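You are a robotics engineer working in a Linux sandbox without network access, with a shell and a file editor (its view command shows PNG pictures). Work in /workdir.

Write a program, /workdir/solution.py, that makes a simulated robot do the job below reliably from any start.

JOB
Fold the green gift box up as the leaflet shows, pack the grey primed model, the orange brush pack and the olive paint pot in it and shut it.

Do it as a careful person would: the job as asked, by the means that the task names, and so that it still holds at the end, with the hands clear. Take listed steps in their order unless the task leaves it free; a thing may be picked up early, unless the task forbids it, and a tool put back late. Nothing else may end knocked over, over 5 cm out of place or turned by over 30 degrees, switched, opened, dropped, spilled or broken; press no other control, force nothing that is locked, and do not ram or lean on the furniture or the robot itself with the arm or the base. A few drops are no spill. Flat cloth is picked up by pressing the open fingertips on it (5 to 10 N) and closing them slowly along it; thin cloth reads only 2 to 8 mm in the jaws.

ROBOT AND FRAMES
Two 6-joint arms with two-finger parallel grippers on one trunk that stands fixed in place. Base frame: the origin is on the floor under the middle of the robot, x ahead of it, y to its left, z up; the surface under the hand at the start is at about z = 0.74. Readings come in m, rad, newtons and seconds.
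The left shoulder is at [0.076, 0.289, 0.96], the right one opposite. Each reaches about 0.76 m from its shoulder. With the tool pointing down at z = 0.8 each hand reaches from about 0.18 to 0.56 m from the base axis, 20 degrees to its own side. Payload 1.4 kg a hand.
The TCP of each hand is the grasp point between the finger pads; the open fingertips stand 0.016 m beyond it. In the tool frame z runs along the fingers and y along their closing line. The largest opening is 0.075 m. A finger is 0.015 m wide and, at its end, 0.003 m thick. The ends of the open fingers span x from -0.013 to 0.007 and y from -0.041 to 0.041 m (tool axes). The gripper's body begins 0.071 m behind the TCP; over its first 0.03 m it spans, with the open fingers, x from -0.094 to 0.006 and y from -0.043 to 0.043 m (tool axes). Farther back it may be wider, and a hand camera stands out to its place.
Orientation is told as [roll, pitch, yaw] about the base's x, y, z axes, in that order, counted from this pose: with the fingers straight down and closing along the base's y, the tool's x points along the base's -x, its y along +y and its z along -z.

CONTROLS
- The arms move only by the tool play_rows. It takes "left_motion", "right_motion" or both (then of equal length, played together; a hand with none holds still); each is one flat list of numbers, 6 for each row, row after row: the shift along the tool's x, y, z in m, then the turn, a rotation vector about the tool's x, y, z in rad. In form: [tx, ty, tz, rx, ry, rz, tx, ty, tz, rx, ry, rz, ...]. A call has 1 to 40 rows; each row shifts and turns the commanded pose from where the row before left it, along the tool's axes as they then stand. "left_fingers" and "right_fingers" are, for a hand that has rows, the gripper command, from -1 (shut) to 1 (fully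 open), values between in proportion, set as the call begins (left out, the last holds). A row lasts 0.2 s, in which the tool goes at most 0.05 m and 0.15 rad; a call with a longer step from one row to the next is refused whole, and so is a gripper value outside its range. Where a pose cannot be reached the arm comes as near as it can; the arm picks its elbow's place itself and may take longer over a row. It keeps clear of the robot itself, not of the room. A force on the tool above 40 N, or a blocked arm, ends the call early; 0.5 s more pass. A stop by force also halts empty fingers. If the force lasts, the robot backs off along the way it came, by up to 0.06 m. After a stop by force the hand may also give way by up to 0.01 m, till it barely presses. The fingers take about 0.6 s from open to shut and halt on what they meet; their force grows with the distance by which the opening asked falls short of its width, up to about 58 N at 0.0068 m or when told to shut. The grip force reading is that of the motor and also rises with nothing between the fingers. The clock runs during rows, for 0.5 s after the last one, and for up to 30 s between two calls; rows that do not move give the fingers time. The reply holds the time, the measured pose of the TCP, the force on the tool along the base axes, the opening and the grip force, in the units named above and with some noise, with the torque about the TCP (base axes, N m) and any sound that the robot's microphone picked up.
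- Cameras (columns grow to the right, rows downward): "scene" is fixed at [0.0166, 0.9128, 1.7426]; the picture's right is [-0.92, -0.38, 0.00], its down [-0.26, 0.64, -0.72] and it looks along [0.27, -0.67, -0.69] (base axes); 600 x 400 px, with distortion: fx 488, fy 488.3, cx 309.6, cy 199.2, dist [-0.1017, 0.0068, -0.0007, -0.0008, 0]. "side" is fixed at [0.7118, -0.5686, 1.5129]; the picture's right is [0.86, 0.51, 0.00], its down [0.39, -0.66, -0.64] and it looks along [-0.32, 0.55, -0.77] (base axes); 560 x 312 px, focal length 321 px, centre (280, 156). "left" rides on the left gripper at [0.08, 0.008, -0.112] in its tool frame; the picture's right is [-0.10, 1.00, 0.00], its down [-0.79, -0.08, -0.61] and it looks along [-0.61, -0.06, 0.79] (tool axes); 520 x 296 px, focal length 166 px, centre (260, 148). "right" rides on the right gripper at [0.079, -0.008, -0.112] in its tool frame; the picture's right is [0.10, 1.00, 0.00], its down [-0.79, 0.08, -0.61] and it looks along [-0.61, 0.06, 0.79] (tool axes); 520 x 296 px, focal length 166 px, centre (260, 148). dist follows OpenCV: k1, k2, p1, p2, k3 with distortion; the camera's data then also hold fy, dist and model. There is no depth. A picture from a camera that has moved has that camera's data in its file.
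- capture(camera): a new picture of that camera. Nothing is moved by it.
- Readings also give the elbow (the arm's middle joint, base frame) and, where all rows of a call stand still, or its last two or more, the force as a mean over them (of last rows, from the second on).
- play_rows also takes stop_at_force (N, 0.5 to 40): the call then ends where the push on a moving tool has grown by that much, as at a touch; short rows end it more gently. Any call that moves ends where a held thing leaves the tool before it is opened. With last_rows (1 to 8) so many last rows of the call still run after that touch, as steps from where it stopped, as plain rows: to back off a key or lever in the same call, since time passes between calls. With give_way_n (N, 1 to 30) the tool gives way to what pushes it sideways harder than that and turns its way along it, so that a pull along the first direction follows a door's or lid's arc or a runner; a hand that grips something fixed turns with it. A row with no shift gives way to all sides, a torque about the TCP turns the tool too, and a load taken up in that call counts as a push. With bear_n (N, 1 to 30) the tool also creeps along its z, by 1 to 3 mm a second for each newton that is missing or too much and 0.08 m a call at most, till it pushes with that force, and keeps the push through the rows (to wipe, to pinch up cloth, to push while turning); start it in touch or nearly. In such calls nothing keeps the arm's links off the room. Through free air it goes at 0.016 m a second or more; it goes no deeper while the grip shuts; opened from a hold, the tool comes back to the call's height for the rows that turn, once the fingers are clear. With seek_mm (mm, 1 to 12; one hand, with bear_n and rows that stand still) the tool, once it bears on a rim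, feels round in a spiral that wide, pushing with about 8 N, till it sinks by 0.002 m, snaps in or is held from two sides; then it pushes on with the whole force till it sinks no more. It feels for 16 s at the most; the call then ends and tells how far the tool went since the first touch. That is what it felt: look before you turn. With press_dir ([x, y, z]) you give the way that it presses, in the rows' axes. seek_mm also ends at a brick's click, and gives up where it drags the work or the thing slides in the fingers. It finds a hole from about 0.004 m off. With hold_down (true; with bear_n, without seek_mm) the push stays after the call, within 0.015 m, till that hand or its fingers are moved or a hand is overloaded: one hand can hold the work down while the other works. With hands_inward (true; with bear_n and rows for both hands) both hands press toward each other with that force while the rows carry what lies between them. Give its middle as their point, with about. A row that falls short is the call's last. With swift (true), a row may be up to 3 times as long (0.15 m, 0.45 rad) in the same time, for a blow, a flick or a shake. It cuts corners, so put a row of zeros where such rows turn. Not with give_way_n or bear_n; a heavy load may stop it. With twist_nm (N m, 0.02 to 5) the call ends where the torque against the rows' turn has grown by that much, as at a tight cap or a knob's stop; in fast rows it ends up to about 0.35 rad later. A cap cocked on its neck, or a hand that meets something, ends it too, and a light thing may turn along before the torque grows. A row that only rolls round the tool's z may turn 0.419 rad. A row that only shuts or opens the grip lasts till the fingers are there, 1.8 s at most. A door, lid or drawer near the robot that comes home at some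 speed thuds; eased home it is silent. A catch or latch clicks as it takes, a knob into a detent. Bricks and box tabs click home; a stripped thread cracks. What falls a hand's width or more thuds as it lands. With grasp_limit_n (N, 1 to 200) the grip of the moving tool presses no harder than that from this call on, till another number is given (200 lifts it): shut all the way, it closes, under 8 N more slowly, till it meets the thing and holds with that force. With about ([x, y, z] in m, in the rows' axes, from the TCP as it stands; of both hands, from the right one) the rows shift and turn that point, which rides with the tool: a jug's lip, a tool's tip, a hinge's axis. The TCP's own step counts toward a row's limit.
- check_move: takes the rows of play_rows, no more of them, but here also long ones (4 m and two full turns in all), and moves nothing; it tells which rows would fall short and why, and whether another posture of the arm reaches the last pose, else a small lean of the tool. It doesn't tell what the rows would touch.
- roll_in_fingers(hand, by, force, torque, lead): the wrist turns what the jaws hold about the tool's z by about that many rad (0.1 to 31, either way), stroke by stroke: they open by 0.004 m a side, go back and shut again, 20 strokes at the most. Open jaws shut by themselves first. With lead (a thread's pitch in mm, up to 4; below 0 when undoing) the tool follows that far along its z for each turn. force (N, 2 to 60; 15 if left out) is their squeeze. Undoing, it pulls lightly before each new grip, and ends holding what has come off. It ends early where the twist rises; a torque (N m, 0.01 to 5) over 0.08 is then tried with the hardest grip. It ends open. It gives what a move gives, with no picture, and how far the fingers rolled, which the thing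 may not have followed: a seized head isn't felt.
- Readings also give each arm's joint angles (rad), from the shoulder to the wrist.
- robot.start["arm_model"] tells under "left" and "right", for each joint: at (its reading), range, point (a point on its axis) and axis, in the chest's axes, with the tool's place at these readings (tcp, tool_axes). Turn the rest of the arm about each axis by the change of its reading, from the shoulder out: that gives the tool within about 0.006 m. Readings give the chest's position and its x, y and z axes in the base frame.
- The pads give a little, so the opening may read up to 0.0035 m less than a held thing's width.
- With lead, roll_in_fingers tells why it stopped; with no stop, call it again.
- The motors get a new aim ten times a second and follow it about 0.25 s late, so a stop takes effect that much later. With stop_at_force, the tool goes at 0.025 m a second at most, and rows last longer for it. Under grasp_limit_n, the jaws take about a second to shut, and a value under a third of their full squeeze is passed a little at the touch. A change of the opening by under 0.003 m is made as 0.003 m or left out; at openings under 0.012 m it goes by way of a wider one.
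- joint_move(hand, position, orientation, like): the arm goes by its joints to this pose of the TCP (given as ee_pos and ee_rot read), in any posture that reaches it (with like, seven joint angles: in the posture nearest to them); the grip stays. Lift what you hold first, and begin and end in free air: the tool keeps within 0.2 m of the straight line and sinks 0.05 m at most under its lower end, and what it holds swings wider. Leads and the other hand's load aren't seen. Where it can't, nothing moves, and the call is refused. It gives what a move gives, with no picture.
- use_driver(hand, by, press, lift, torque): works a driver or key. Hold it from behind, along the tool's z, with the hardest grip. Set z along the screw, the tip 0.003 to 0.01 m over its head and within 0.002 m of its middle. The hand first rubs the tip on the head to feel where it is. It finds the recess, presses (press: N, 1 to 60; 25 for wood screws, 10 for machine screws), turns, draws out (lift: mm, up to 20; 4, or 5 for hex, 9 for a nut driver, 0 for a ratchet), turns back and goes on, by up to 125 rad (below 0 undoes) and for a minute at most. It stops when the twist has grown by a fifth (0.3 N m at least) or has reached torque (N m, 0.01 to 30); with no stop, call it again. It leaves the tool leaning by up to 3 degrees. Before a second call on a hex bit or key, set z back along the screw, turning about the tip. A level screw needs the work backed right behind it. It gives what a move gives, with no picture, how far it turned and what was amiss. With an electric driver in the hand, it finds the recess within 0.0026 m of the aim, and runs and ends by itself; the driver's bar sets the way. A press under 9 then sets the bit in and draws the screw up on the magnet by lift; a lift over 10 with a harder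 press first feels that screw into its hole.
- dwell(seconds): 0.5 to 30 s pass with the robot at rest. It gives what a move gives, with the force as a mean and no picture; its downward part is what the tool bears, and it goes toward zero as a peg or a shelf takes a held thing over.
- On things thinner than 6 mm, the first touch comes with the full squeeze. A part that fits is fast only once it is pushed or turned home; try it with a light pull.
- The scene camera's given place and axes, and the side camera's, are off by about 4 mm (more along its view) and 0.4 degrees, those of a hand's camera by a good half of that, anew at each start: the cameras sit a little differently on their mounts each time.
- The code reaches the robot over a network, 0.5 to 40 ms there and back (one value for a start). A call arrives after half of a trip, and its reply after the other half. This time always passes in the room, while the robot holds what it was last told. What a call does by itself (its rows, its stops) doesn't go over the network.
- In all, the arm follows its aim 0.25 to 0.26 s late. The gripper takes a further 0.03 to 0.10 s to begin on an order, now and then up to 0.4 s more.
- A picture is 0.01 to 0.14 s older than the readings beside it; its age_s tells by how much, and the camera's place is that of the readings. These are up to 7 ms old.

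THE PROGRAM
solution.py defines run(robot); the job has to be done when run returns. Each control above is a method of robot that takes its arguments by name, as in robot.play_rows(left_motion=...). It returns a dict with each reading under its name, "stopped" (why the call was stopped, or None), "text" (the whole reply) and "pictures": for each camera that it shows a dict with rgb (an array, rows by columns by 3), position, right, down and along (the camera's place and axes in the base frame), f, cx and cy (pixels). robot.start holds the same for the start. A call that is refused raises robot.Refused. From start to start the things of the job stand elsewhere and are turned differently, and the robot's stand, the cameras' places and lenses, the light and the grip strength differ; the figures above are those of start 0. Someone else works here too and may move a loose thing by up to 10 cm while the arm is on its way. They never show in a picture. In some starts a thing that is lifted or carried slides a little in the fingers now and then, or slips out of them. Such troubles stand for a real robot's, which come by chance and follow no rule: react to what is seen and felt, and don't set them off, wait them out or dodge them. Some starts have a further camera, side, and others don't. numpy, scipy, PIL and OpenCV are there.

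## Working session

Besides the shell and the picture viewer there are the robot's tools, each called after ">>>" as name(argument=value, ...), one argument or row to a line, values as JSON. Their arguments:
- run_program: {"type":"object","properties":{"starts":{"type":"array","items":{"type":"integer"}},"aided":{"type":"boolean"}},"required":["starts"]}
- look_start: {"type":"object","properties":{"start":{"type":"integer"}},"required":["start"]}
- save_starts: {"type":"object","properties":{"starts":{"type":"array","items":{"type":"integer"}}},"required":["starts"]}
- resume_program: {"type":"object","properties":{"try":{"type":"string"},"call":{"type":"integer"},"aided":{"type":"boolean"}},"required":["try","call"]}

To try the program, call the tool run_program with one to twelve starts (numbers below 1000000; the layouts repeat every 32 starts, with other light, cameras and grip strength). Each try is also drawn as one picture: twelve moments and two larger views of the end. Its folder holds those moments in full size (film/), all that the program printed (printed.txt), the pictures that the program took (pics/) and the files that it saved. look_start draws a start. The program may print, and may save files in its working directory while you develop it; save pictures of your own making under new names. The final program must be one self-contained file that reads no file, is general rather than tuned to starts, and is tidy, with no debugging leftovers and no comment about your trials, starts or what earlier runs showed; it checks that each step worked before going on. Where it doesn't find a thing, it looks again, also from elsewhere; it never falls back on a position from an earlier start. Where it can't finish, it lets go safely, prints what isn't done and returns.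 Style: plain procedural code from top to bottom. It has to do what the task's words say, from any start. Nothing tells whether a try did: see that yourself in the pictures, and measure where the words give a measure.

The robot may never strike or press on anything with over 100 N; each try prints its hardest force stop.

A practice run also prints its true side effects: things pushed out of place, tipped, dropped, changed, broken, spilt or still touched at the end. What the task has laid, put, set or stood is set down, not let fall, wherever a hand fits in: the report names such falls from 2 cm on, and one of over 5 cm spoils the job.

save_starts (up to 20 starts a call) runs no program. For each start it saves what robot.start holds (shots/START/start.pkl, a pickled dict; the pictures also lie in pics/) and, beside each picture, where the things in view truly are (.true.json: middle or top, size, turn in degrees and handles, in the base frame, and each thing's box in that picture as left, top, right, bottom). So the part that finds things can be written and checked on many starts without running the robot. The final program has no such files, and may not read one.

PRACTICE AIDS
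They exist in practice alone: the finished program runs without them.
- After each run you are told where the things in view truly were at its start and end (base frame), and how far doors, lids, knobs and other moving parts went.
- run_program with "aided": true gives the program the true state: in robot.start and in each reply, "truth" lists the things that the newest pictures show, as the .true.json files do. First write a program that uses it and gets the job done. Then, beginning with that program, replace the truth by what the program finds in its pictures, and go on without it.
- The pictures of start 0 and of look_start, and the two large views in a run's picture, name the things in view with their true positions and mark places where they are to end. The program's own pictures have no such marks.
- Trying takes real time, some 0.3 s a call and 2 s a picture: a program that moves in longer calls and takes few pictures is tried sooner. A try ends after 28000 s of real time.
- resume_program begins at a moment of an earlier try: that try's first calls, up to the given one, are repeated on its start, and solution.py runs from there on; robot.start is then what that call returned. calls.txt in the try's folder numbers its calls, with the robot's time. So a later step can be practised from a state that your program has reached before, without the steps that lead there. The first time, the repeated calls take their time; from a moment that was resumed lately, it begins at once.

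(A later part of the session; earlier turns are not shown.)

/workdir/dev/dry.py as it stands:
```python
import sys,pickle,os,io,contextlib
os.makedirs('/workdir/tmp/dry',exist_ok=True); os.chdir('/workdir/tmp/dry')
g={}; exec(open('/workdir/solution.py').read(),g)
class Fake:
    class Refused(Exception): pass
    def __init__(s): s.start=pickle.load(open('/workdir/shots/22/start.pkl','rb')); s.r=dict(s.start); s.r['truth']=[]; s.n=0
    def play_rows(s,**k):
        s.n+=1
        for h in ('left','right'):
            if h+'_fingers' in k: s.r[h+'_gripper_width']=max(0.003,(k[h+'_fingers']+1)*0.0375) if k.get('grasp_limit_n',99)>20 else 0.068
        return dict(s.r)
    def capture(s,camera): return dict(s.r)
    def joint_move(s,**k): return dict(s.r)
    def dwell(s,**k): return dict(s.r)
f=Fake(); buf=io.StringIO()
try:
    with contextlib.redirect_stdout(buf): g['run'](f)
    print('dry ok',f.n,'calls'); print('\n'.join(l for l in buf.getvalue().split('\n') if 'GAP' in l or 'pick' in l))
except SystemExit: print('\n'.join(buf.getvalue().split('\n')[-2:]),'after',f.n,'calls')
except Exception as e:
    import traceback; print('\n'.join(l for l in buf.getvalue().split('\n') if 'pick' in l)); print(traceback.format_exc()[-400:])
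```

```bash
cd /workdir; ls; ls dev; wc -l dev/*.py | tail -60; cat dev/mk.sh
```

```text
dev
pics
runs
shots
solution.py
start0
tmp
arm.py
base.py
cal.py
dbg.py
dry.py
e1.py
e10.py
e11.py
e12.py
e13.py
e14.py
e15.py
e16.py
e17.py
e18.py
e19.py
e2.py
e20.py
e21.py
e22.py
e23.py
e24.py
e25.py
e26.py
e27.py
e28.py
e29.py
e3.py
e30.py
e31.py
e32.py
e33.py
e34.py
e35.py
e4.py
e5.py
e6.py
e7.py
e8.py
e9.py
kin.py
mk.sh
model.py
mont.py
ops.py
push.py
steps.py
t.py
vis.py
   254 dev/arm.py
    60 dev/base.py
   185 dev/cal.py
    43 dev/dbg.py
    21 dev/dry.py
    17 dev/e1.py
    21 dev/e10.py
    30 dev/e11.py
    26 dev/e12.py
    14 dev/e13.py
    10 dev/e14.py
    31 dev/e15.py
    17 dev/e16.py
    24 dev/e17.py
    25 dev/e18.py
    17 dev/e19.py
    23 dev/e2.py
     8 dev/e20.py
    12 dev/e21.py
    22 dev/e22.py
    19 dev/e23.py
    13 dev/e24.py
    31 dev/e25.py
    12 dev/e26.py
    21 dev/e27.py
    16 dev/e28.py
    12 dev/e29.py
     2 dev/e3.py
     3 dev/e30.py
    15 dev/e31.py
    13 dev/e32.py
    19 dev/e33.py
    15 dev/e34.py
     5 dev/e35.py
    17 dev/e4.py
    24 dev/e5.py
    23 dev/e6.py
    12 dev/e7.py
    13 dev/e8.py
    26 dev/e9.py
     2 dev/kin.py
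    53 dev/model.py
    15 dev/mont.py
   180 dev/ops.py
   119 dev/push.py
   106 dev/steps.py
    13 dev/t.py
    51 dev/vis.py
  1710 total
cd /workdir; cat dev/arm.py dev/model.py dev/ops.py dev/dbg.py dev/push.py dev/steps.py dev/$1.py > solution.py; python3 dev/dry.py
```

```bash
cd /workdir; cat dev/arm.py dev/model.py
```

```text
import time, pickle, os
from types import SimpleNamespace
import cv2
import numpy as np
from scipy.optimize import least_squares
from scipy.spatial.transform import Rotation
np.set_printoptions(precision=3, suppress=True, linewidth=200)

TABLE = 0.74
UP = np.array([0.0, 0.0, 1.0])
SIDE = {'left': 1.0, 'right': -1.0}
OTHER = {'left': 'right', 'right': 'left'}
LOW = np.array([-2.5, -1.536, -1.536, -1.536, -1.536, -2.059])
HIGH = np.array([2.5, 2.059, 1.483, 1.536, 1.536, 2.059])
STIFFNESS = np.array([80.0, 80, 80, 10, 10, 10])
FRICTION = np.array([0.6, 0.8, 0.8, 0.08, 0.08, 0.08])
FLEX = np.array([0, 0.0008, 0.0012, 0.010, 0.008, 0])
LINK_WEIGHTS = np.array([1.47, 0.98, 0.47, 0.4, 0.5]) * 9.81
WRIST_TO_TCP = np.array([0.1663, 0, -0.044])
WRIST_TO_TOOL = np.array([[0, 0, 1.0], [0, 1, 0], [-1, 0, 0]])
HAND_BALLS = np.array([(2, 0, 12, 8, 1), (4, 6, -14, 9, 1), (6, 20, -58, 9, 1), (-35, 12, -25, 12, 1), (-78, 22, -56, 11, 1),
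                       (-19, 40, -88, 10, 2), (-80, 31, -85, 14, 2), (-44, 0, -115, 28, 0), (-43, 0, -156, 33, 0),
                       (8, 0, -133, 10, 0), (42, 0, -124, 10, 0), (90, 0, -123, 15, 0)])
FINGER_BALLS = 8


class GiveUp(Exception):
    pass


def turn(axis, angle):
    angle = np.asarray(angle, float)
    M = np.zeros(angle.shape + (3, 3))
    i, j = (axis + 1) % 3, (axis + 2) % 3
    M[..., axis, axis] = 1
    M[..., i, i] = M[..., j, j] = np.cos(angle)
    M[..., j, i] = np.sin(angle)
    M[..., i, j] = -np.sin(angle)
    return M


def apply(M, v):
    return (M @ np.asarray(v, float)[..., None])[..., 0]


def inverse(M):
    return np.swapaxes(M, -1, -2)


def length(v):
    return np.linalg.norm(v, axis=-1)


def wrap(angle):
    return (angle + np.pi) % (2 * np.pi) - np.pi


def shoulder(hand):
    return np.array([0.06, 0.3 * SIDE[hand], 0.96])


def chain(hand, q):
    """TCP position and axes, and each joint's place and frame, for any array of joint angles."""
    R1 = turn(2, q[..., 0])
    R2 = R1 @ turn(1, q[..., 1])
    R3 = R2 @ turn(1, q[..., 2])
    R4 = R3 @ turn(1, q[..., 3])
    R5 = R4 @ turn(2, q[..., 4])
    R6 = R5 @ turn(0, q[..., 5])
    p2 = shoulder(hand) + R1 @ [0.02, 0, 0]
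    p3 = p2 + R2 @ [0, 0, 0.264]
    p4 = p3 + R3 @ [0.245, 0, 0.06]
    p5 = p4 + R4 @ [0.074, 0, 0]
    places = np.stack([shoulder(hand) + 0 * p2, p2, p3, p4, p5, p5], -2)
    axes = np.stack([R1[..., 2], R1[..., 1], R1[..., 1], R1[..., 1], R4[..., 2], R6[..., 0]], -2)
    return p5 + R6 @ WRIST_TO_TCP, R6 @ WRIST_TO_TOOL, places, axes, (R3, R4, R5)


def forward(hand, q):
    return chain(hand, q)[:2]


def backward(hand, p, R):
    """Joint angles for a pose of the TCP."""
    R6 = R @ WRIST_TO_TOOL.T
    w = p - R6 @ WRIST_TO_TCP - shoulder(hand)
    q1 = np.arctan2(w[..., 1], w[..., 0])
    M = turn(2, -q1) @ R6
    q5 = np.arcsin(np.clip(M[..., 1, 0], -1, 1))
    pitch = np.arctan2(-M[..., 2, 0], M[..., 0, 0])
    N = inverse(turn(1, pitch) @ turn(2, q5)) @ M
    x = np.hypot(w[..., 0], w[..., 1]) - 0.02 - 0.074 * np.cos(pitch)
    z = w[..., 2] + 0.074 * np.sin(pitch)
    upper, fore = 0.264, np.hypot(0.245, 0.06)
    bend = np.arccos(np.clip((x * x + z * z - upper ** 2 - fore ** 2) / (2 * upper * fore), -1, 1))
    q2 = np.arctan2(x, z) - np.arctan2(fore * np.sin(bend), upper + fore * np.cos(bend))
    q3 = bend - np.arctan2(0.245, 0.06)
    return np.stack([q1, q2, q3, pitch - q2 - q3, q5, np.arctan2(N[..., 2, 1], N[..., 1, 1])], -1)


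def joint_room(q):
    """Distance (rad) to the nearest joint limit or to the stretched elbow."""
    return np.minimum(np.minimum(q - LOW, HIGH - q).min(-1), 0.5 * (q[..., 2] + 1.1))


def sag(hand, q):
    """Angles by which the joints give under the arm's own weight, unseen by the motors."""
    _, R, P, A, _ = chain(hand, q)
    centres = np.concatenate([(P[..., 1:4, :] + P[..., 2:5, :]) / 2,
                              P[..., 4:5, :] + R[..., None, :, 2] * np.array([[0.02], [0.085]])], -2)
    carried = np.triu(np.ones((6, 5)), -1) * LINK_WEIGHTS
    lever = carried @ centres - carried.sum(1)[:, None] * P
    return FLEX * (lever[..., 0] * A[..., 1] - lever[..., 1] * A[..., 0])


def jacobian(hand, q, point):
    _, _, P, A, _ = chain(hand, q)
    return np.cross(A, point[..., None, :] - P)


def balls(hand, q, opening=0.075):
    """The hand and the forearm as spheres: rows of x, y, z, radius."""
    p, R, P, _, (R3, R4, R5) = chain(hand, q)
    parts = [(p, R, np.array([x, s * (y + 500 * opening * (kind == 1)), z]) / 1000, r / 1000)
             for x, y, z, r, kind in HAND_BALLS for s in ((1, -1) if kind else (1,))]
    parts += [(P[..., 4, :], R5, (0, 0, -0.005), 0.03), (P[..., 4, :], R5, (0, 0, 0.068), 0.036), (P[..., 3, :], R4, (0.015, 0, 0.005), 0.05)]
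    parts += [(P[..., 2, :], R3, (x, 0, z), r) for x, z, r in ((0.22, 0.06, 0.044), (0.16, 0.057, 0.038), (0.1, 0.05, 0.04), (0.04, 0.05, 0.06))]
    return np.stack([np.concatenate([o + M @ v, np.full(o.shape[:-1] + (1,), r)], -1) for o, M, v, r in parts], -2)


def gap(a, b):
    """Least distance from each set of spheres in a to all spheres in b."""
    b = b.reshape(-1, 4)
    square = (a[..., :3] ** 2).sum(-1)[..., None] + (b[:, :3] ** 2).sum(-1) - 2 * a[..., :3] @ b[:, :3].T
    return (np.sqrt(np.maximum(square, 0)) - a[..., 3:] - b[:, 3]).min((-1, -2))


def body_gap(hand, a):
    d = np.maximum([-0.3, -0.433, 0.797] - a[..., :3], a[..., :3] - [0.163, 0.433, 0.87])
    plate = length(np.maximum(d, 0)) + np.minimum(d.max(-1), 0) - a[..., 3]
    return np.minimum(plate.min(-1), gap(a[..., :-3, :], np.array([0.07, 0.3 * SIDE[hand], 0.93, 0.07])))


def read_pose(reply, hand):
    roll, pitch, yaw = reply[hand + '_ee_rot']
    return np.array(reply[hand + '_ee_pos']), turn(2, yaw) @ turn(1, pitch) @ turn(0, roll) @ np.diag([-1.0, 1, -1])


def read_joints(S, hand):
    return backward(hand, *read_pose(S.reply, hand))


def aim(S, hand, point, R, tip, force):
    """Joint angles that put the tool's point tip at point, and the command that makes it push with force there."""
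    q = backward(hand, point - apply(R, tip), R)
    torque = apply(jacobian(hand, q, point), force)
    rest = q - S.offset[hand] - sag(hand, q) + FLEX * torque
    return rest, rest + torque / STIFFNESS


def true_pose(S, hand):
    q = read_joints(S, hand)
    return forward(hand, q + S.offset[hand] + sag(hand, q) - FLEX * STIFFNESS * (S.command[hand] - q))


def felt(S, hand, tip):
    """Where the tool's point tip is, and the force it pushes with, from how far the joints lag."""
    p, R = true_pose(S, hand)
    q = read_joints(S, hand)
    J = jacobian(hand, q + S.offset[hand], p + R @ tip)
    return p + R @ tip, np.linalg.lstsq(J / FRICTION[:, None], STIFFNESS * (S.command[hand] - q) / FRICTION, rcond=None)[0]


def play(S, goals, speed=0.04, still=0, opening=None, **options):
    """Leads the commands of one or both arms through lists of joint angles; False if the robot stopped short."""
    rows = {hand: [] for hand in goals}
    for k, pace in enumerate(np.broadcast_to(speed, max(len(g) for g in goals.values()))):
        ways = {hand: np.linspace(S.command[hand], g[min(k, len(g) - 1)], 9) for hand, g in goals.items()}
        count = 1
        for hand, way in ways.items():
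            p, R = forward(hand, way)
            count = max(count, 8 * length(np.diff(p, axis=0)).max() / pace,
                        8 * Rotation.from_matrix(inverse(R[:-1]) @ R[1:]).magnitude().max() / 0.14)
        for hand, way in ways.items():
            p, R = forward(hand, np.linspace(way[0], way[-1], int(np.ceil(count)) + 1))
            rows[hand] += np.c_[apply(inverse(R[:-1]), np.diff(p, axis=0)), Rotation.from_matrix(inverse(R[:-1]) @ R[1:]).as_rotvec()].tolist()
            S.command[hand] = way[-1]
    for hand in goals:
        rows[hand] += [[0.0] * 6] * still
        if opening is not None:
            options[hand + '_fingers'] = float(np.clip(opening / 0.0375 - 1, -1, 1))
    for k in range(0, len(rows[hand]), 40):
        S.reply = S.robot.play_rows(**{h + '_motion': sum(r[k:k + 40], []) for h, r in rows.items()}, **options)
        if S.reply['stopped'] or any('out of reach' in key for key in S.reply):
            print('STOP', S.reply['stopped'], {k: v for k, v in S.reply.items() if 'reach' in k})
            raise GiveUp('the arm stopped short')
    return True


def strokes(origin, outward, steps, flip, lean):
    """Turns steps beside a line on the table into tool poses.

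    A step is (out, along, up) in mm from the origin, the tool's tilt toward outward in degrees, the place of the
    working point between the fingertips in mm outward, and the push (out, along, up) in N. All else may be arrays."""
    steps = np.array([tuple(s) + (0,) * (8 - len(s)) for s in steps], float)
    axes = turn(2, outward)[..., None, :, :]
    flip, lean = np.asarray(flip, float)[..., None], np.asarray(lean, float)[..., None]
    R = axes @ turn(1, -np.radians(steps[:, 3])) @ turn(0, lean) @ turn(2, -flip * np.pi / 2) @ np.diag([-1.0, 1, -1])
    corner = -0.0015 - 0.0075 * np.clip(R[..., 2, 0] / 0.1, -1, 1)
    tip = np.stack([corner, flip * steps[:, 4] / 1000 + 0 * corner, 0.016 + 0 * corner], -1)
    return np.asarray(origin)[..., None, :] + apply(axes, steps[:, :3] / 1000), R, tip, apply(axes, steps[:, 5:])


def rate(S, hand, poses, opening=0.075, avoid=None, things=None):
    """How well the arm can do each row of poses: 1 is with ease, below 0 is not at all."""
    rest, command = aim(S, hand, *poses)
    both = np.concatenate([rest, command], -2)
    lag = length(forward(hand, rest)[0] - forward(hand, command)[0]).max(-1)
    score = np.minimum(np.minimum(joint_room(both).min(-1) / 0.15, (0.108 - lag) / 0.02), 1)
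    good = np.flatnonzero(score > -0.3)
    spheres, real = balls(hand, both[good], opening), balls(hand, rest[good], opening)
    bulk = real[..., FINGER_BALLS:, :]
    over = (bulk[..., 2] - bulk[..., 3]).min(-1) - TABLE
    score[good] = np.minimum(score[good], np.minimum((body_gap(hand, spheres).min(-1) - 0.005) / 0.02, (over.min(-1) - 0.012) / 0.015))
    for k, i in enumerate(good):
        if avoid is not None and score[i] > -0.3:
            score[i] = min(score[i], (gap(spheres[k], avoid).min() - 0.005) / 0.02)
        if things is not None and len(things) and score[i] > -0.3:
            score[i] = min(score[i], gap(real[k], things).min() / 0.008)
    return score


def grid(*lists):
    return [g.ravel() for g in np.meshgrid(*lists, indexing='ij')]


def on_box(S, x, y, z=0.0):
    return np.array([S.box[0], S.box[1], TABLE]) + turn(2, S.box[2]) @ [x, y, z]


def joints_for(S, way, steps):
    return aim(S, way.hand, *strokes(way.origin, way.outward, steps, way.flip, way.lean))


def swept(S, way, steps, opening=0.075):
    return balls(way.hand, np.concatenate(joints_for(S, way, steps)), opening)


def do(S, way, steps, speed=0.02, **options):
    """Plays the steps; gives the working point (mm) and the push (N) at the end, in the steps' own axes."""
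    play(S, {way.hand: joints_for(S, way, steps)[1]}, speed, **options)
    point, force = felt(S, way.hand, strokes(way.origin, way.outward, steps[-1:], way.flip, way.lean)[2][0])
    axes = turn(2, way.outward)
    return (point - way.origin) @ axes * 1000, force @ axes


HALF_PANELS = {
    'floor': (None, None, [(0, -76.6), (91.4, -76.6), (91.4, 76.6), (0, 76.6)]),
    'side': ('floor', (91.4, 0, 0), [(91.4, -74), (139.5, -74), (139.5, 74), (91.4, 74)]),
    'front ear': ('side', (116, -73.2, -90), [(94, -73.2), (94, -132), (127, -132), (138, -112), (138, -73.2)]),
    'back ear': ('side', (116, 73.2, 90), [(138, 73.2), (138, 111), (127, 131), (94, 131), (94, 73.2)]),
    'front wall': ('floor', (0, -76.6, -90), [(0, -125.7), (91, -125.7), (91, -76.6), (0, -76.6)]),
    'wall top': ('front wall', (0, -125.7, -90), [(0, -132.4), (88, -132.4), (88, -125.7), (0, -125.7)]),
    'inner wall': ('wall top', (0, -132.4, -90), [(0, -178), (33, -178), (34, -181), (66, -181), (67, -178), (85, -178), (88, -132.4), (0, -132.4)]),
    'back wall': ('floor', (0, 76.6, 90), [(0, 76.6), (90, 76.6), (90, 125.6), (0, 125.6)]),
    'lid': ('back wall', (0, 125.6, 90), [(0, 125.6), (87, 125.6), (87, 268.4), (0, 268.4)]),
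    'wing': ('lid', (87, 212, 0), [(87, 133), (97, 137), (108, 148), (118, 163), (126, 177), (126, 247), (87, 261)]),
    'flap': ('lid', (0, 268.4, 90), [(0, 268.4), (82, 268.4), (70, 309), (0, 309)])}


def make_panels():
    """The blank's panels: parent, a point of the crease, the way outward from it, the outline and points on the face."""
    panels = {}
    for name, (parent, crease, half) in HALF_PANELS.items():
        half = np.array(half) / 1000
        x, y, outward = crease or (0, 0, 0)
        for sign, prefix in ((1, 'right '), (-1, 'left ')) if half[0, 0] else ((1, ''),):
            outline = (half * [sign, 1])[::sign] if prefix else np.r_[half[1:-1], half[-2:0:-1] * [-1, 1]]
            mesh = np.stack(grid(*[np.linspace(a, b, int((b - a) / 0.012) + 2) for a, b in zip(outline.min(0), outline.max(0))]), 1)
            mesh = mesh[[cv2.pointPolygonTest(np.float32(outline * 1000), tuple(p * 1000), True) > -1 for p in mesh]]
            panels[prefix + name] = SimpleNamespace(
                parent=prefix + parent if parent == 'side' else parent, crease=np.array([sign * x / 1000, y / 1000, 0]),
                outward=np.radians(outward + 180 * (sign < 0 and outward == 0)),
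                outline=np.c_[outline, np.zeros(len(outline))], mesh=np.c_[mesh, np.zeros(len(mesh))])
    return panels


PANELS = make_panels()
CARD = 0.0028


def frames(box, folds):
    """For each panel, the turn and the shift that carry its points from the flat blank to the room."""
    tip, foot = turn(0, np.radians(folds.get('floor', 0))), np.array([0, -0.078, -CARD / 2])
    placed = {'floor': (turn(2, box[2]) @ tip, np.array([box[0], box[1], TABLE + CARD / 2]) + turn(2, box[2]) @ (foot - tip @ foot))}
    for name, panel in list(PANELS.items())[1:]:
        R, t = placed[panel.parent]
        fold = turn(2, panel.outward) @ turn(1, -np.radians(folds[name])) @ turn(2, -panel.outward)
        placed[name] = R @ fold, t + R @ (panel.crease - fold @ panel.crease)
    return placed


def raised(S, without=()):
    """Points of the card that stand up from the table, as spheres."""
    points = np.concatenate([PANELS[name].mesh @ R.T + t for name, (R, t) in frames(S.box, S.folds).items() if name not in without])
    points = points[points[:, 2] > TABLE + 0.014]
    return np.c_[points, np.full(len(points), 0.002)]
```

```bash
cd /workdir; cat dev/ops.py dev/dbg.py dev/push.py
```

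```text
def arc(angle, radius, *more):
    return (radius * np.cos(np.radians(angle)), 0, 1.4 + radius * np.sin(np.radians(angle))) + more


def home(S, hand):
    return backward(hand, np.array([0.25, 0.42 * SIDE[hand], 0.95]), np.diag([-1.0, 1, -1]))


def lifted(hand, q, height):
    p, R = forward(hand, q)
    for rise in np.arange(max(TABLE + height - p[2], 0), 0, -0.02):
        up = backward(hand, p + rise * UP, R)
        if joint_room(up) > 0.03:
            return up
    return q


def travel(S, hand, goal, height=0.12, **options):
    play(S, {hand: [lifted(hand, S.command[hand], height), lifted(hand, goal, height), goal]}, 0.045, **options)


def park(S, hand):
    travel(S, hand, home(S, hand))


def approach(S, way, step, **options):
    travel(S, way.hand, joints_for(S, way, [step])[1][0], **options)


def touch(S, way, step):
    """Sets the fingertips down gently at a step, and then builds up its push."""
    above = step[:2] + (step[2] + 8,) + step[3:5]
    return do(S, way, [above, above, step[:5] + (0, 0, -4), step], (0.03, 0.03, 0.004, 0.02))


def resync(S, hand):
    p, R = forward(hand, S.command[hand])
    yaw, pitch, roll = Rotation.from_matrix(R @ np.diag([-1.0, 1, -1])).as_euler('ZYX')
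    S.reply = S.robot.joint_move(hand=hand, position=p.tolist(), orientation=[roll, pitch, yaw], like=S.reply[hand + '_joint angles'])


def find_ways(S, hands, origin, outward, steps, shifts=(0,), leans=(0,), opening=0.075, avoid=None, things=None, bonus=0.0, flips=(1, -1)):
    """All ways to do these steps, the best first: the hand, a shift along the line, the camera's side and a lean."""
    shift, flip, lean = grid(np.array(shifts) / 1000, flips, np.radians(leans))
    origins = origin + shift[:, None] * turn(2, outward)[:, 1]
    ways = []
    for hand in hands:
        score = rate(S, hand, strokes(origins, outward, steps, flip, lean), opening, avoid, things)
        ways += [SimpleNamespace(hand=hand, origin=origins[k], outward=outward, flip=flip[k], lean=lean[k], shift=shift[k], steps=steps, opening=opening,
                                 score=score[k], merit=score[k] - 0.4 * abs(lean[k]) - 2 * abs(shift[k]) + bonus) for k in range(len(score))]
    return sorted(ways, key=lambda way: -way.merit)


def find_holds(S, hand, spots, lines, push, things, opening=0.06, ends=None):
    """Ways to press on the card with fingers that lie along one of lines, the best first; with ends, to slide there too."""
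    k, line, flip, lean = grid(np.arange(len(spots)), np.arange(len(lines)), (1, -1), np.radians([-36, -18, 0, 18, 36]))
    outward = np.array(lines)[line]
    poses = strokes(spots[k], outward, [(0, 0, 50, 0), (0, 0, 3, 0)] + [(0, 0, 3, 0), (0, 0, 50, 0)] * (ends is not None), flip, lean)
    poses[3][:, 1:3] = push
    if ends is not None:
        poses[0][:, 2:] += (ends - spots)[k, None]
    score = rate(S, hand, poses, opening, None, things)
    merit = score - 0.3 * np.abs(lean) - 0.1 * (line > 0)
    order = [i for i in np.argsort(-merit) if score[i] > -0.2]
    spheres = balls(hand, np.concatenate(aim(S, hand, *[a[order, 1:3] for a in poses]), 1), opening).reshape(len(order), -1, 4) if order else []
    return [SimpleNamespace(hand=hand, origin=spots[k[i]], spot=k[i], outward=outward[i], flip=flip[i], lean=lean[i], shift=0, spheres=s, opening=opening,
                            push=tuple(push @ turn(2, outward[i])), score=score[i], merit=merit[i]) for i, s in zip(order, spheres)]


def hold(S, way):
    approach(S, way, (0, 0, 60, 0), opening=way.opening, grasp_limit_n=30)
    touch(S, way, (0, 0, 3, 0, 0, 0, 0, way.push[2]))
    if any(way.push[:2]):
        do(S, way, [(0, 0, 3, 0, 0) + way.push], 0.03)


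def unhold(S, way):
    do(S, way, [(0, 0, 3, 0, 0, 0, 0, way.push[2]), (0, 0, 3, 0), (0, 0, 50, 0)], 0.03)
    park(S, way.hand)


def plan_slide(S, goal, spots, push=11):
    """Two holds, well apart, with which the hands can slide the card to goal."""
    here, there = [np.array([[box[0], box[1], TABLE] + turn(2, box[2]) @ [x, y, 0] for x, y in spots]) for box in (S.box, goal)]
    holds = {}
    for hand in SIDE:
        best = {}
        for way in find_holds(S, hand, here, np.arange(4) * np.pi / 4, np.array([0, 0, -push]), raised(S), 0.0, there):
            best.setdefault(way.spot, way)
        holds[hand] = list(best.values())
    pairs = [(min(a.merit, b.merit, (gap(a.spheres, b.spheres) - 0.02) / 0.03) + 3 * min(length(a.origin - b.origin), 0.25), i, j)
             for i, a in enumerate(holds['left']) for j, b in enumerate(holds['right']) if length(a.origin - b.origin) > 0.11]
    _, i, j = max(pairs)
    return holds['left'][i], holds['right'][j]


def slide(S, goal, spots):
    ways = plan_slide(S, goal, spots)
    goals = {}
    for way in ways:
        hold(S, show(way))
        x, y = spots[way.spot]
        path = np.array([[box[0], box[1], TABLE] + turn(2, box[2]) @ [x, y, 0] for box in np.linspace(S.box, goal, 6)])
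        path = (path - way.origin) @ turn(2, way.outward) * 1000
        heading = np.gradient(path, axis=0)
        drag = -0.42 * way.push[2] * heading / np.maximum(length(heading), 2)[:, None]
        steps = [(p[0], p[1], 3, 0, 0, f[0], f[1], way.push[2]) for p, f in zip(path, drag)]
        goals[way.hand] = joints_for(S, way, steps + [steps[-1][:5] + way.push, steps[-1][:5], steps[-1][:2] + (50, 0)])[1]
    play(S, goals, [0.015] + [0.006] * 5 + [0.015, 0.025, 0.03])
    S.box = np.array(goal, float)


def with_holder(S, ways, held, holds, offset=1.0):
    """The best pair of a way and a hold by the other hand that lies within offset of the way's line of push."""
    best, top = None, -1.0
    for way in ways[:150]:
        if way.merit + 1 < top or way.score < -0.2:
            continue
        along = turn(2, way.outward)[:, 1]
        near = [h for h in holds[OTHER[way.hand]] if abs((h.origin - way.origin) @ along) <= offset and way.merit + h.merit > top][:120]
        if near:
            room = (gap(np.array([h.spheres for h in near]), swept(S, way, held(way), way.opening)) - 0.008) / 0.016
            scores = np.minimum([h.score for h in near], room)
            total = way.merit + np.array([h.merit - h.score for h in near]) + scores + 2 * np.minimum(np.minimum(scores, way.score) - 0.4, 0)
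            if total.max() > top:
                top, best = total.max(), (way, near[total.argmax()], min(way.score, scores[total.argmax()]))
    return best


def crease_of(S, name):
    panel = PANELS[name]
    return on_box(S, *panel.crease[:2]), S.box[2] + panel.outward


def pinch_steps(width):
    """The inner fingertip stands on the card and the outer one lifts the edge as the hand tilts."""
    x = width - 67
    return [(x, 0, 45, -3, -38), (x, 0, 3, -3, -38, 0, 0, -24), (x + 2, 0, 3, -3, -35, -5, 0, -24), (x + 2, 0, 3, 11, -35, -5, 0, -24),
            (x + 3, 0, 3, 22, -34, -5, 0, -20)]


def pinch(S, name, width, shifts):
    steps = pinch_steps(width)
    things = raised(S, [name] + [n for n, p in PANELS.items() if p.parent == name])
    way = show(find_ways(S, SIDE, *crease_of(S, name), steps, shifts, (-24, -12, 0, 12, 24), 0.075, None, things)[0])
    park(S, OTHER[way.hand])
    approach(S, way, steps[0], opening=0.075, grasp_limit_n=200)
    touch(S, way, steps[1])
    D(S, way, steps[2:3], opening=0.064, still=1)
    D(S, way, steps[2:3], opening=0, grasp_limit_n=11, still=3)
    D(S, way, steps[3:4], still=0)
    D(S, way, steps[4:], still=6)
    D(S, way, [steps[4][:5] + (0, 0, -10), steps[4][:5], (width - 64, 0, 50, 0, -38)], opening=0.075)
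    return way


def lift_steps(width, tilt, Q=10):
    """The outer fingertip slides over the table under the raised edge and sweeps the flap up."""
    steps = [(width + 12, 0, 0, tilt, 25, 0, 0, -4), (width, 0, 0, tilt, 25, -5, 0, -4), (width - 1, 0, 0, tilt, 25, -Q, 0, -2)]
    for angle, push, lift in ((12, Q, 1.5), (22, Q, 1.5), (35, Q - 1, 0.5), (48, Q - 2, 0)):
        steps.append((width * np.cos(np.radians(angle)) - 1, 0, width * np.sin(np.radians(angle)) - 5 - angle / 8, tilt, 25, -push, 0, lift))
    return steps + [arc(62, width - 12, tilt, 25, -7, 0, -1), arc(80, width - 17, tilt / 2, 25, -6.5, 0, 0)]


def plan_raise(S, name, width, shifts, depths, push=19):
    origin, outward = crease_of(S, name)
    axes, things = turn(2, outward), raised(S, [name] + [n for n, p in PANELS.items() if p.parent == name])
    ways = []
    for ramp in (-24, -16, -9):
        lift = lift_steps(width, ramp)
        steps = [(width + 12, 0, 50, ramp, 25)] + [lift[i] for i in (0, 2, 4, 6, 8)] + [arc(85, 30, -5)]
        for way in find_ways(S, SIDE, origin, outward, steps, shifts, range(-36, 37, 12), 0.05, None, things, -0.015 * ramp):
            way.ramp = ramp
            ways.append(way)
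    ways.sort(key=lambda way: -way.merit)
    spots = np.array([origin + axes @ [-depth, along, 0] for depth in depths for along in (-0.035, 0, 0.035)])
    holds = {hand: find_holds(S, hand, spots, outward + np.radians([90, 40, 140]), axes @ [5, 0, -push], things) for hand in SIDE}
    return with_holder(S, ways, lambda way: way.steps[2:], holds, 0.026)
def truth(r):
    return {t['name'].replace('green gift box','').strip() or 'box':t for t in r.get('truth',[])}
SHORT={'left side':'LS','right side':'RS','left front ear':'LF','right front ear':'RF','left back ear':'LB','right back ear':'RB','front wall':'FW','wall top':'WT','inner wall':'IW','back wall':'BW','lid':'LID','left lid wing':'LW','right lid wing':'RW','lid flap':'FL'}
def tr(S,*cams,sync=False):
    d={}
    for c in cams: d.update(truth(S.robot.capture(camera=c)))
    s=''; old=S.__dict__.setdefault('seen',{})
    for k,v in SHORT.items():
        if k in d: S.folds[k.replace('lid wing','wing').replace('lid flap','flap')]=d[k]['now']
        if k in d and abs(d[k]['now']-old.get(k,0))>1.5: s+=f" {v}={d[k]['now']:.0f}"; old[k]=d[k]['now']
    if 'box' in d:
        b=np.r_[d['box']['centre'][:2],np.radians(d['box']['yaw'])]+S.gauge; c=np.r_[(b-S.box)[:2]*1e3,np.degrees(b-S.box)[2],(d['box']['centre'][2]-0.7415)*1e3]
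        if np.abs(c-getattr(S,'shown',0)).max()>2: s+=f" box={c.round().astype(int)}"; S.shown=c
        if sync: S.box=b; S.shown=0
    return s
def dump(S,name='state.pkl'):
    pickle.dump({k:v for k,v in S.__dict__.items() if k not in('robot','reply')},open(name,'wb'))
class Spy:
    def __init__(s,r): s.r=r; s.start=r.start; s.Refused=r.Refused
    def __getattr__(s,n):
        def f(**k):
            r=getattr(s.r,n)(**k)
            for l in r.get('text','').split('\n'):
                if l.strip() and not l.startswith(('time','left_','right_','chest','left joints','right joints','truth','taken')): print('  >>',n,r.get('time'),l[:150])
            return r
        return f
def load(robot,path):
    robot=Spy(robot)
    S=SimpleNamespace(robot=robot,reply=robot.start); S.folds={n:0.0 for n in PANELS}; S.__dict__.update(pickle.load(open(path,'rb'))); return S
def load_old(robot,path):
    B=pickle.load(open(path,'rb')); B0=pickle.load(open('/workdir/runs/005_start22/state.pkl','rb'))
    return SimpleNamespace(robot=robot,reply=robot.start,folds={n:0.0 for n in PANELS},offset=B['off'],mount=B['mount'],box=B['box'],command={h:backward(h,*B['cmd'][h]) for h in SIDE},gauge=B0['box']-[0.38,0.076,np.radians(2)])
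def D(S,way,steps,look=True,tag='',cams=None,**k):
    p,F=do(S,way,steps,**k); h=way.hand
    ex={k:str(v)[:60] for k,v in S.reply.items() if 'sound' in k or 'hear' in k}
    print(f"{tag} {h[0]} {np.round(steps[-1][:4]).astype(int)} d={(p-steps[-1][:3]).round().astype(int)} F={F.round().astype(int)} w={S.reply[h+'_gripper_width']*1e3:.0f} o={length(read_pose(S.reply,h)[0]-forward(h,S.command[h])[0])*1e3:.0f}".replace('  ',' ').replace('  ',' ').replace('[ ','['),ex or '',tr(S,*(cams or (h,))) if look else '')
    return p,F
def show(way,tag=''):
    print('pick',tag,way.hand,f"shift={way.shift*1e3:.0f} flip={way.flip} lean={np.degrees(way.lean):.0f} score={way.score:.2f}",getattr(way,'ramp','')); return way
def why(S,way,steps,opening):
    poses=strokes(way.origin,way.outward,steps,way.flip,way.lean); rest,cmd=aim(S,way.hand,*poses)
    b=balls(way.hand,rest,opening); bulk=b[:,FINGER_BALLS:]
    print('pick room',np.minimum(joint_room(rest),joint_room(cmd)).round(2),'body',(body_gap(way.hand,b)*1e3).round(),'over table',(((bulk[...,2]-bulk[...,3]).min(-1)-TABLE)*1e3).round(), 'z',((poses[0][:,2]-TABLE)*1e3).round())

FINGER_FACES = np.array([(0, 0, 1, 16), (1, 0, 0.07, 7.1), (-1, 0, 1, 25), (0, 1, 0.36, 8.8), (0, -1, 0.36, 8.8), (0, 0, -1, 71)])
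FINGER_FACES = FINGER_FACES / length(FINGER_FACES[:, :3])[:, None] * [1, 1, 1, 0.001]
TIP = np.array([-0.0015, 0, 0.016])


def fine_mesh(name, step=0.004):
    outline = PANELS[name].outline[:, :2]
    mesh = np.stack(grid(*[np.linspace(a, b, int((b - a) / step) + 2) for a, b in zip(outline.min(0), outline.max(0))]), 1)
    mesh = mesh[[cv2.pointPolygonTest(np.float32(outline * 1000), tuple(p * 1000), True) > -1 for p in mesh]]
    return np.c_[mesh, np.zeros(len(mesh))]


FINE = {n: fine_mesh(n, 0.006) for n in PANELS}


def finger_gap(points, tips, R):
    """How far each point is outside each face of the shut fingers."""
    return (((points - tips[..., None, :]) @ R) + TIP) @ FINGER_FACES[:, :3].T - FINGER_FACES[:, 3]


def tool_turns(tilts=(18, 36)):
    leans = [np.eye(3)] + [turn(2, a) @ turn(1, -np.radians(t)) @ turn(2, -a) for t in tilts for a in np.arange(8) * np.pi / 4]
    return np.array([M @ turn(2, a) @ np.diag([-1.0, 1, -1]) for M in leans for a in np.arange(12) * np.pi / 6])


def push_ways(S, name, spot, stages, moment, tilts=(18, 36), hands=SIDE, rise=0.05, least=0.026):
    """Ways for the shut fingers to push a panel's outside through stages: each has fold angles, a stand-off and a share of the push."""
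    R, mesh, panel = tool_turns(tilts), fine_mesh(name), PANELS[name]
    points, forces, room = [], [], np.ones(len(R))
    for folds, off, share in stages:
        placed = frames(S.box, {**S.folds, **folds})
        M, t = placed[name]
        normal, target = M[:, 2], M @ np.r_[spot, 0] + t
        near = mesh[length(mesh - np.r_[spot, 0]) < 0.05]
        outside = finger_gap(near @ M.T + t, target, R)
        rate_out = (normal @ R @ FINGER_FACES[:, :3].T)[:, None, :] + 1e-9
        leave, enter = np.where(rate_out > 0, -outside / rate_out, 1).min(-1), np.where(rate_out < 0, -outside / rate_out, -1).max(-1)
        back = np.where(enter < leave, leave, -1)
        lever = (near[back.argmax(1)] - panel.crease) @ turn(2, panel.outward)[:, 0]
        points.append(target - (back.max(1) + CARD / 2 + off)[:, None] * normal)
        forces.append((share * moment / np.maximum(lever, 0.02))[:, None] * normal)
        others = np.concatenate([PANELS[n].mesh @ A.T + b for n, (A, b) in placed.items() if n != name])
        others = others[length(others - target) < 0.12]
        room = np.minimum(room, np.minimum((finger_gap(others, points[-1], R).max(-1).min(-1) - 0.003) / 0.006, (lever - least) / 0.01))
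    lift = np.array([0, 0, rise])
    points = np.stack([points[0] + lift] + points + [points[-1] + lift], 1)
    forces = np.stack([0 * forces[0]] + forces + [0 * forces[0]], 1)
    keep = np.flatnonzero(room > 0)
    poses = points[keep], np.broadcast_to(R[keep, None], points[keep].shape + (3,)), np.broadcast_to(TIP, points[keep].shape), forces[keep]
    ways = []
    for hand in hands:
        score = np.minimum(rate(S, hand, poses, 0.0), room[keep])
        ways += [SimpleNamespace(hand=hand, poses=[a[k] for a in poses], opening=0.0, score=score[k], merit=score[k] - 0.4 * np.arccos(-R[keep[k], 2, 2]))
                 for k in np.flatnonzero(score > -0.2)]
    return sorted(ways, key=lambda way: -way.merit)


def pair_up(S, ways, holds):
    best, top = None, -9.0
    for way in ways[:60]:
        near = [h for h in holds[OTHER[way.hand]] if way.merit + h.merit > top][:500]
        if near:
            spheres = balls(way.hand, np.concatenate(aim(S, way.hand, *way.poses)), way.opening)
            room = (gap(np.array([h.spheres for h in near]), spheres) - 0.025) / 0.02
            scores = np.minimum([h.score for h in near], room)
            total = way.merit + np.array([h.merit - h.score for h in near]) + scores + 2 * np.minimum(np.minimum(scores, way.score) - 0.4, 0)
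            if total.max() > top:
                top, best = total.max(), (way, near[total.argmax()], min(way.score, scores[total.argmax()]))
    return best


def follow(S, way, part, speed=0.02, fix=0, **options):
    poses = [a[part] for a in way.poses]
    rest, command = aim(S, way.hand, *poses)
    play(S, {way.hand: command}, speed, **options)
    for _ in range(fix):
        play(S, {way.hand: [S.command[way.hand] + 0.7 * (rest[-1] - read_joints(S, way.hand))]}, speed)
    point, force = felt(S, way.hand, poses[2][-1])
    return point - poses[0][-1], force


def F(S,way,part,cams=None,**k):
    d,f=follow(S,way,part,**k); A=turn(2,S.box[2]); h=way.hand
    ex={k:str(v)[:60] for k,v in S.reply.items() if 'sound' in k or 'hear' in k}
    print(f"{h[0]} {part.start}:{part.stop} d={(d@A*1e3).round().astype(int)} F={(f@A).round().astype(int)}".replace('  ',' ').replace('[ ','['),ex or '',tr(S,*(cams or ('side',h))))
def showp(S,way,tag=''):
    R=turn(2,-S.box[2])@way.poses[1][1]; print('pick',tag,way.hand,f'score={way.score:.2f} z={R[:,2].round(1)} x={R[:,0].round(1)}'); return way
def holds_on(S,spots,push,near,things=None):
    holds={h:find_holds(S,h,np.array([on_box(S,*p) for p in spots]),np.arange(4)*np.pi/4,np.array(push,float),raised(S) if things is None else things,0.0) for h in SIDE}
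    for h in SIDE:
        for x in holds[h]: x.merit-=2*length(x.origin-near)
        holds[h].sort(key=lambda w:-w.merit)
    return holds


def grip_ways(S, name, spots, headings, stages, hands=SIDE, opening=0.03, things=None, also=()):
    """Ways to hold a panel by its faces through stages: each has fold angles, a draw-back along the fingers and a push."""
    k, heading, flip = grid(np.arange(len(spots)), np.radians(headings), (1, -1))
    local = turn(2, heading) @ turn(0, flip * np.pi / 2) @ turn(1, np.pi / 2) @ turn(2, 0 * flip)
    spots = np.c_[spots, np.zeros(len(spots))][k]
    points, turns, forces, room = [], [], [], 1.0
    for folds, back, off, push in stages:
        placed = frames(folds.get('box', S.box), {**S.folds, **folds})
        M, t = placed[name]
        turns.append(M @ local)
        points.append(spots @ M.T + t - back * turns[-1][..., 2] - off * M[:, 2])
        forces.append(np.broadcast_to(turn(2, S.box[2]) @ push, spots.shape))
        others = np.concatenate([FINE[n] @ A.T + b for n, (A, b) in placed.items() if n != name and n not in also])
        others = others[length(others - points[-1].mean(0)) < 0.1]
        room = np.minimum(room, finger_gap(others, points[-1], turns[-1]).max(-1).min(-1, initial=1) / 0.006)
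    points = np.stack(points, 1)
    poses = points, np.stack(turns, 1), np.broadcast_to(TIP, points.shape), np.stack(forces, 1)
    ways = []
    for hand in hands:
        score = np.minimum(rate(S, hand, poses, opening, None, things), room)
        ways += [SimpleNamespace(hand=hand, poses=[a[i] for a in poses], opening=opening, score=score[i], spot=k[i], room=room[i], flip=flip[i], heading=heading[i],
                                 merit=score[i] - 0.5 * abs(heading[i] - np.radians(headings[0])) - 0.05 * k[i]) for i in np.flatnonzero(score > -0.2)]
    return sorted(ways, key=lambda way: -way.merit)
```

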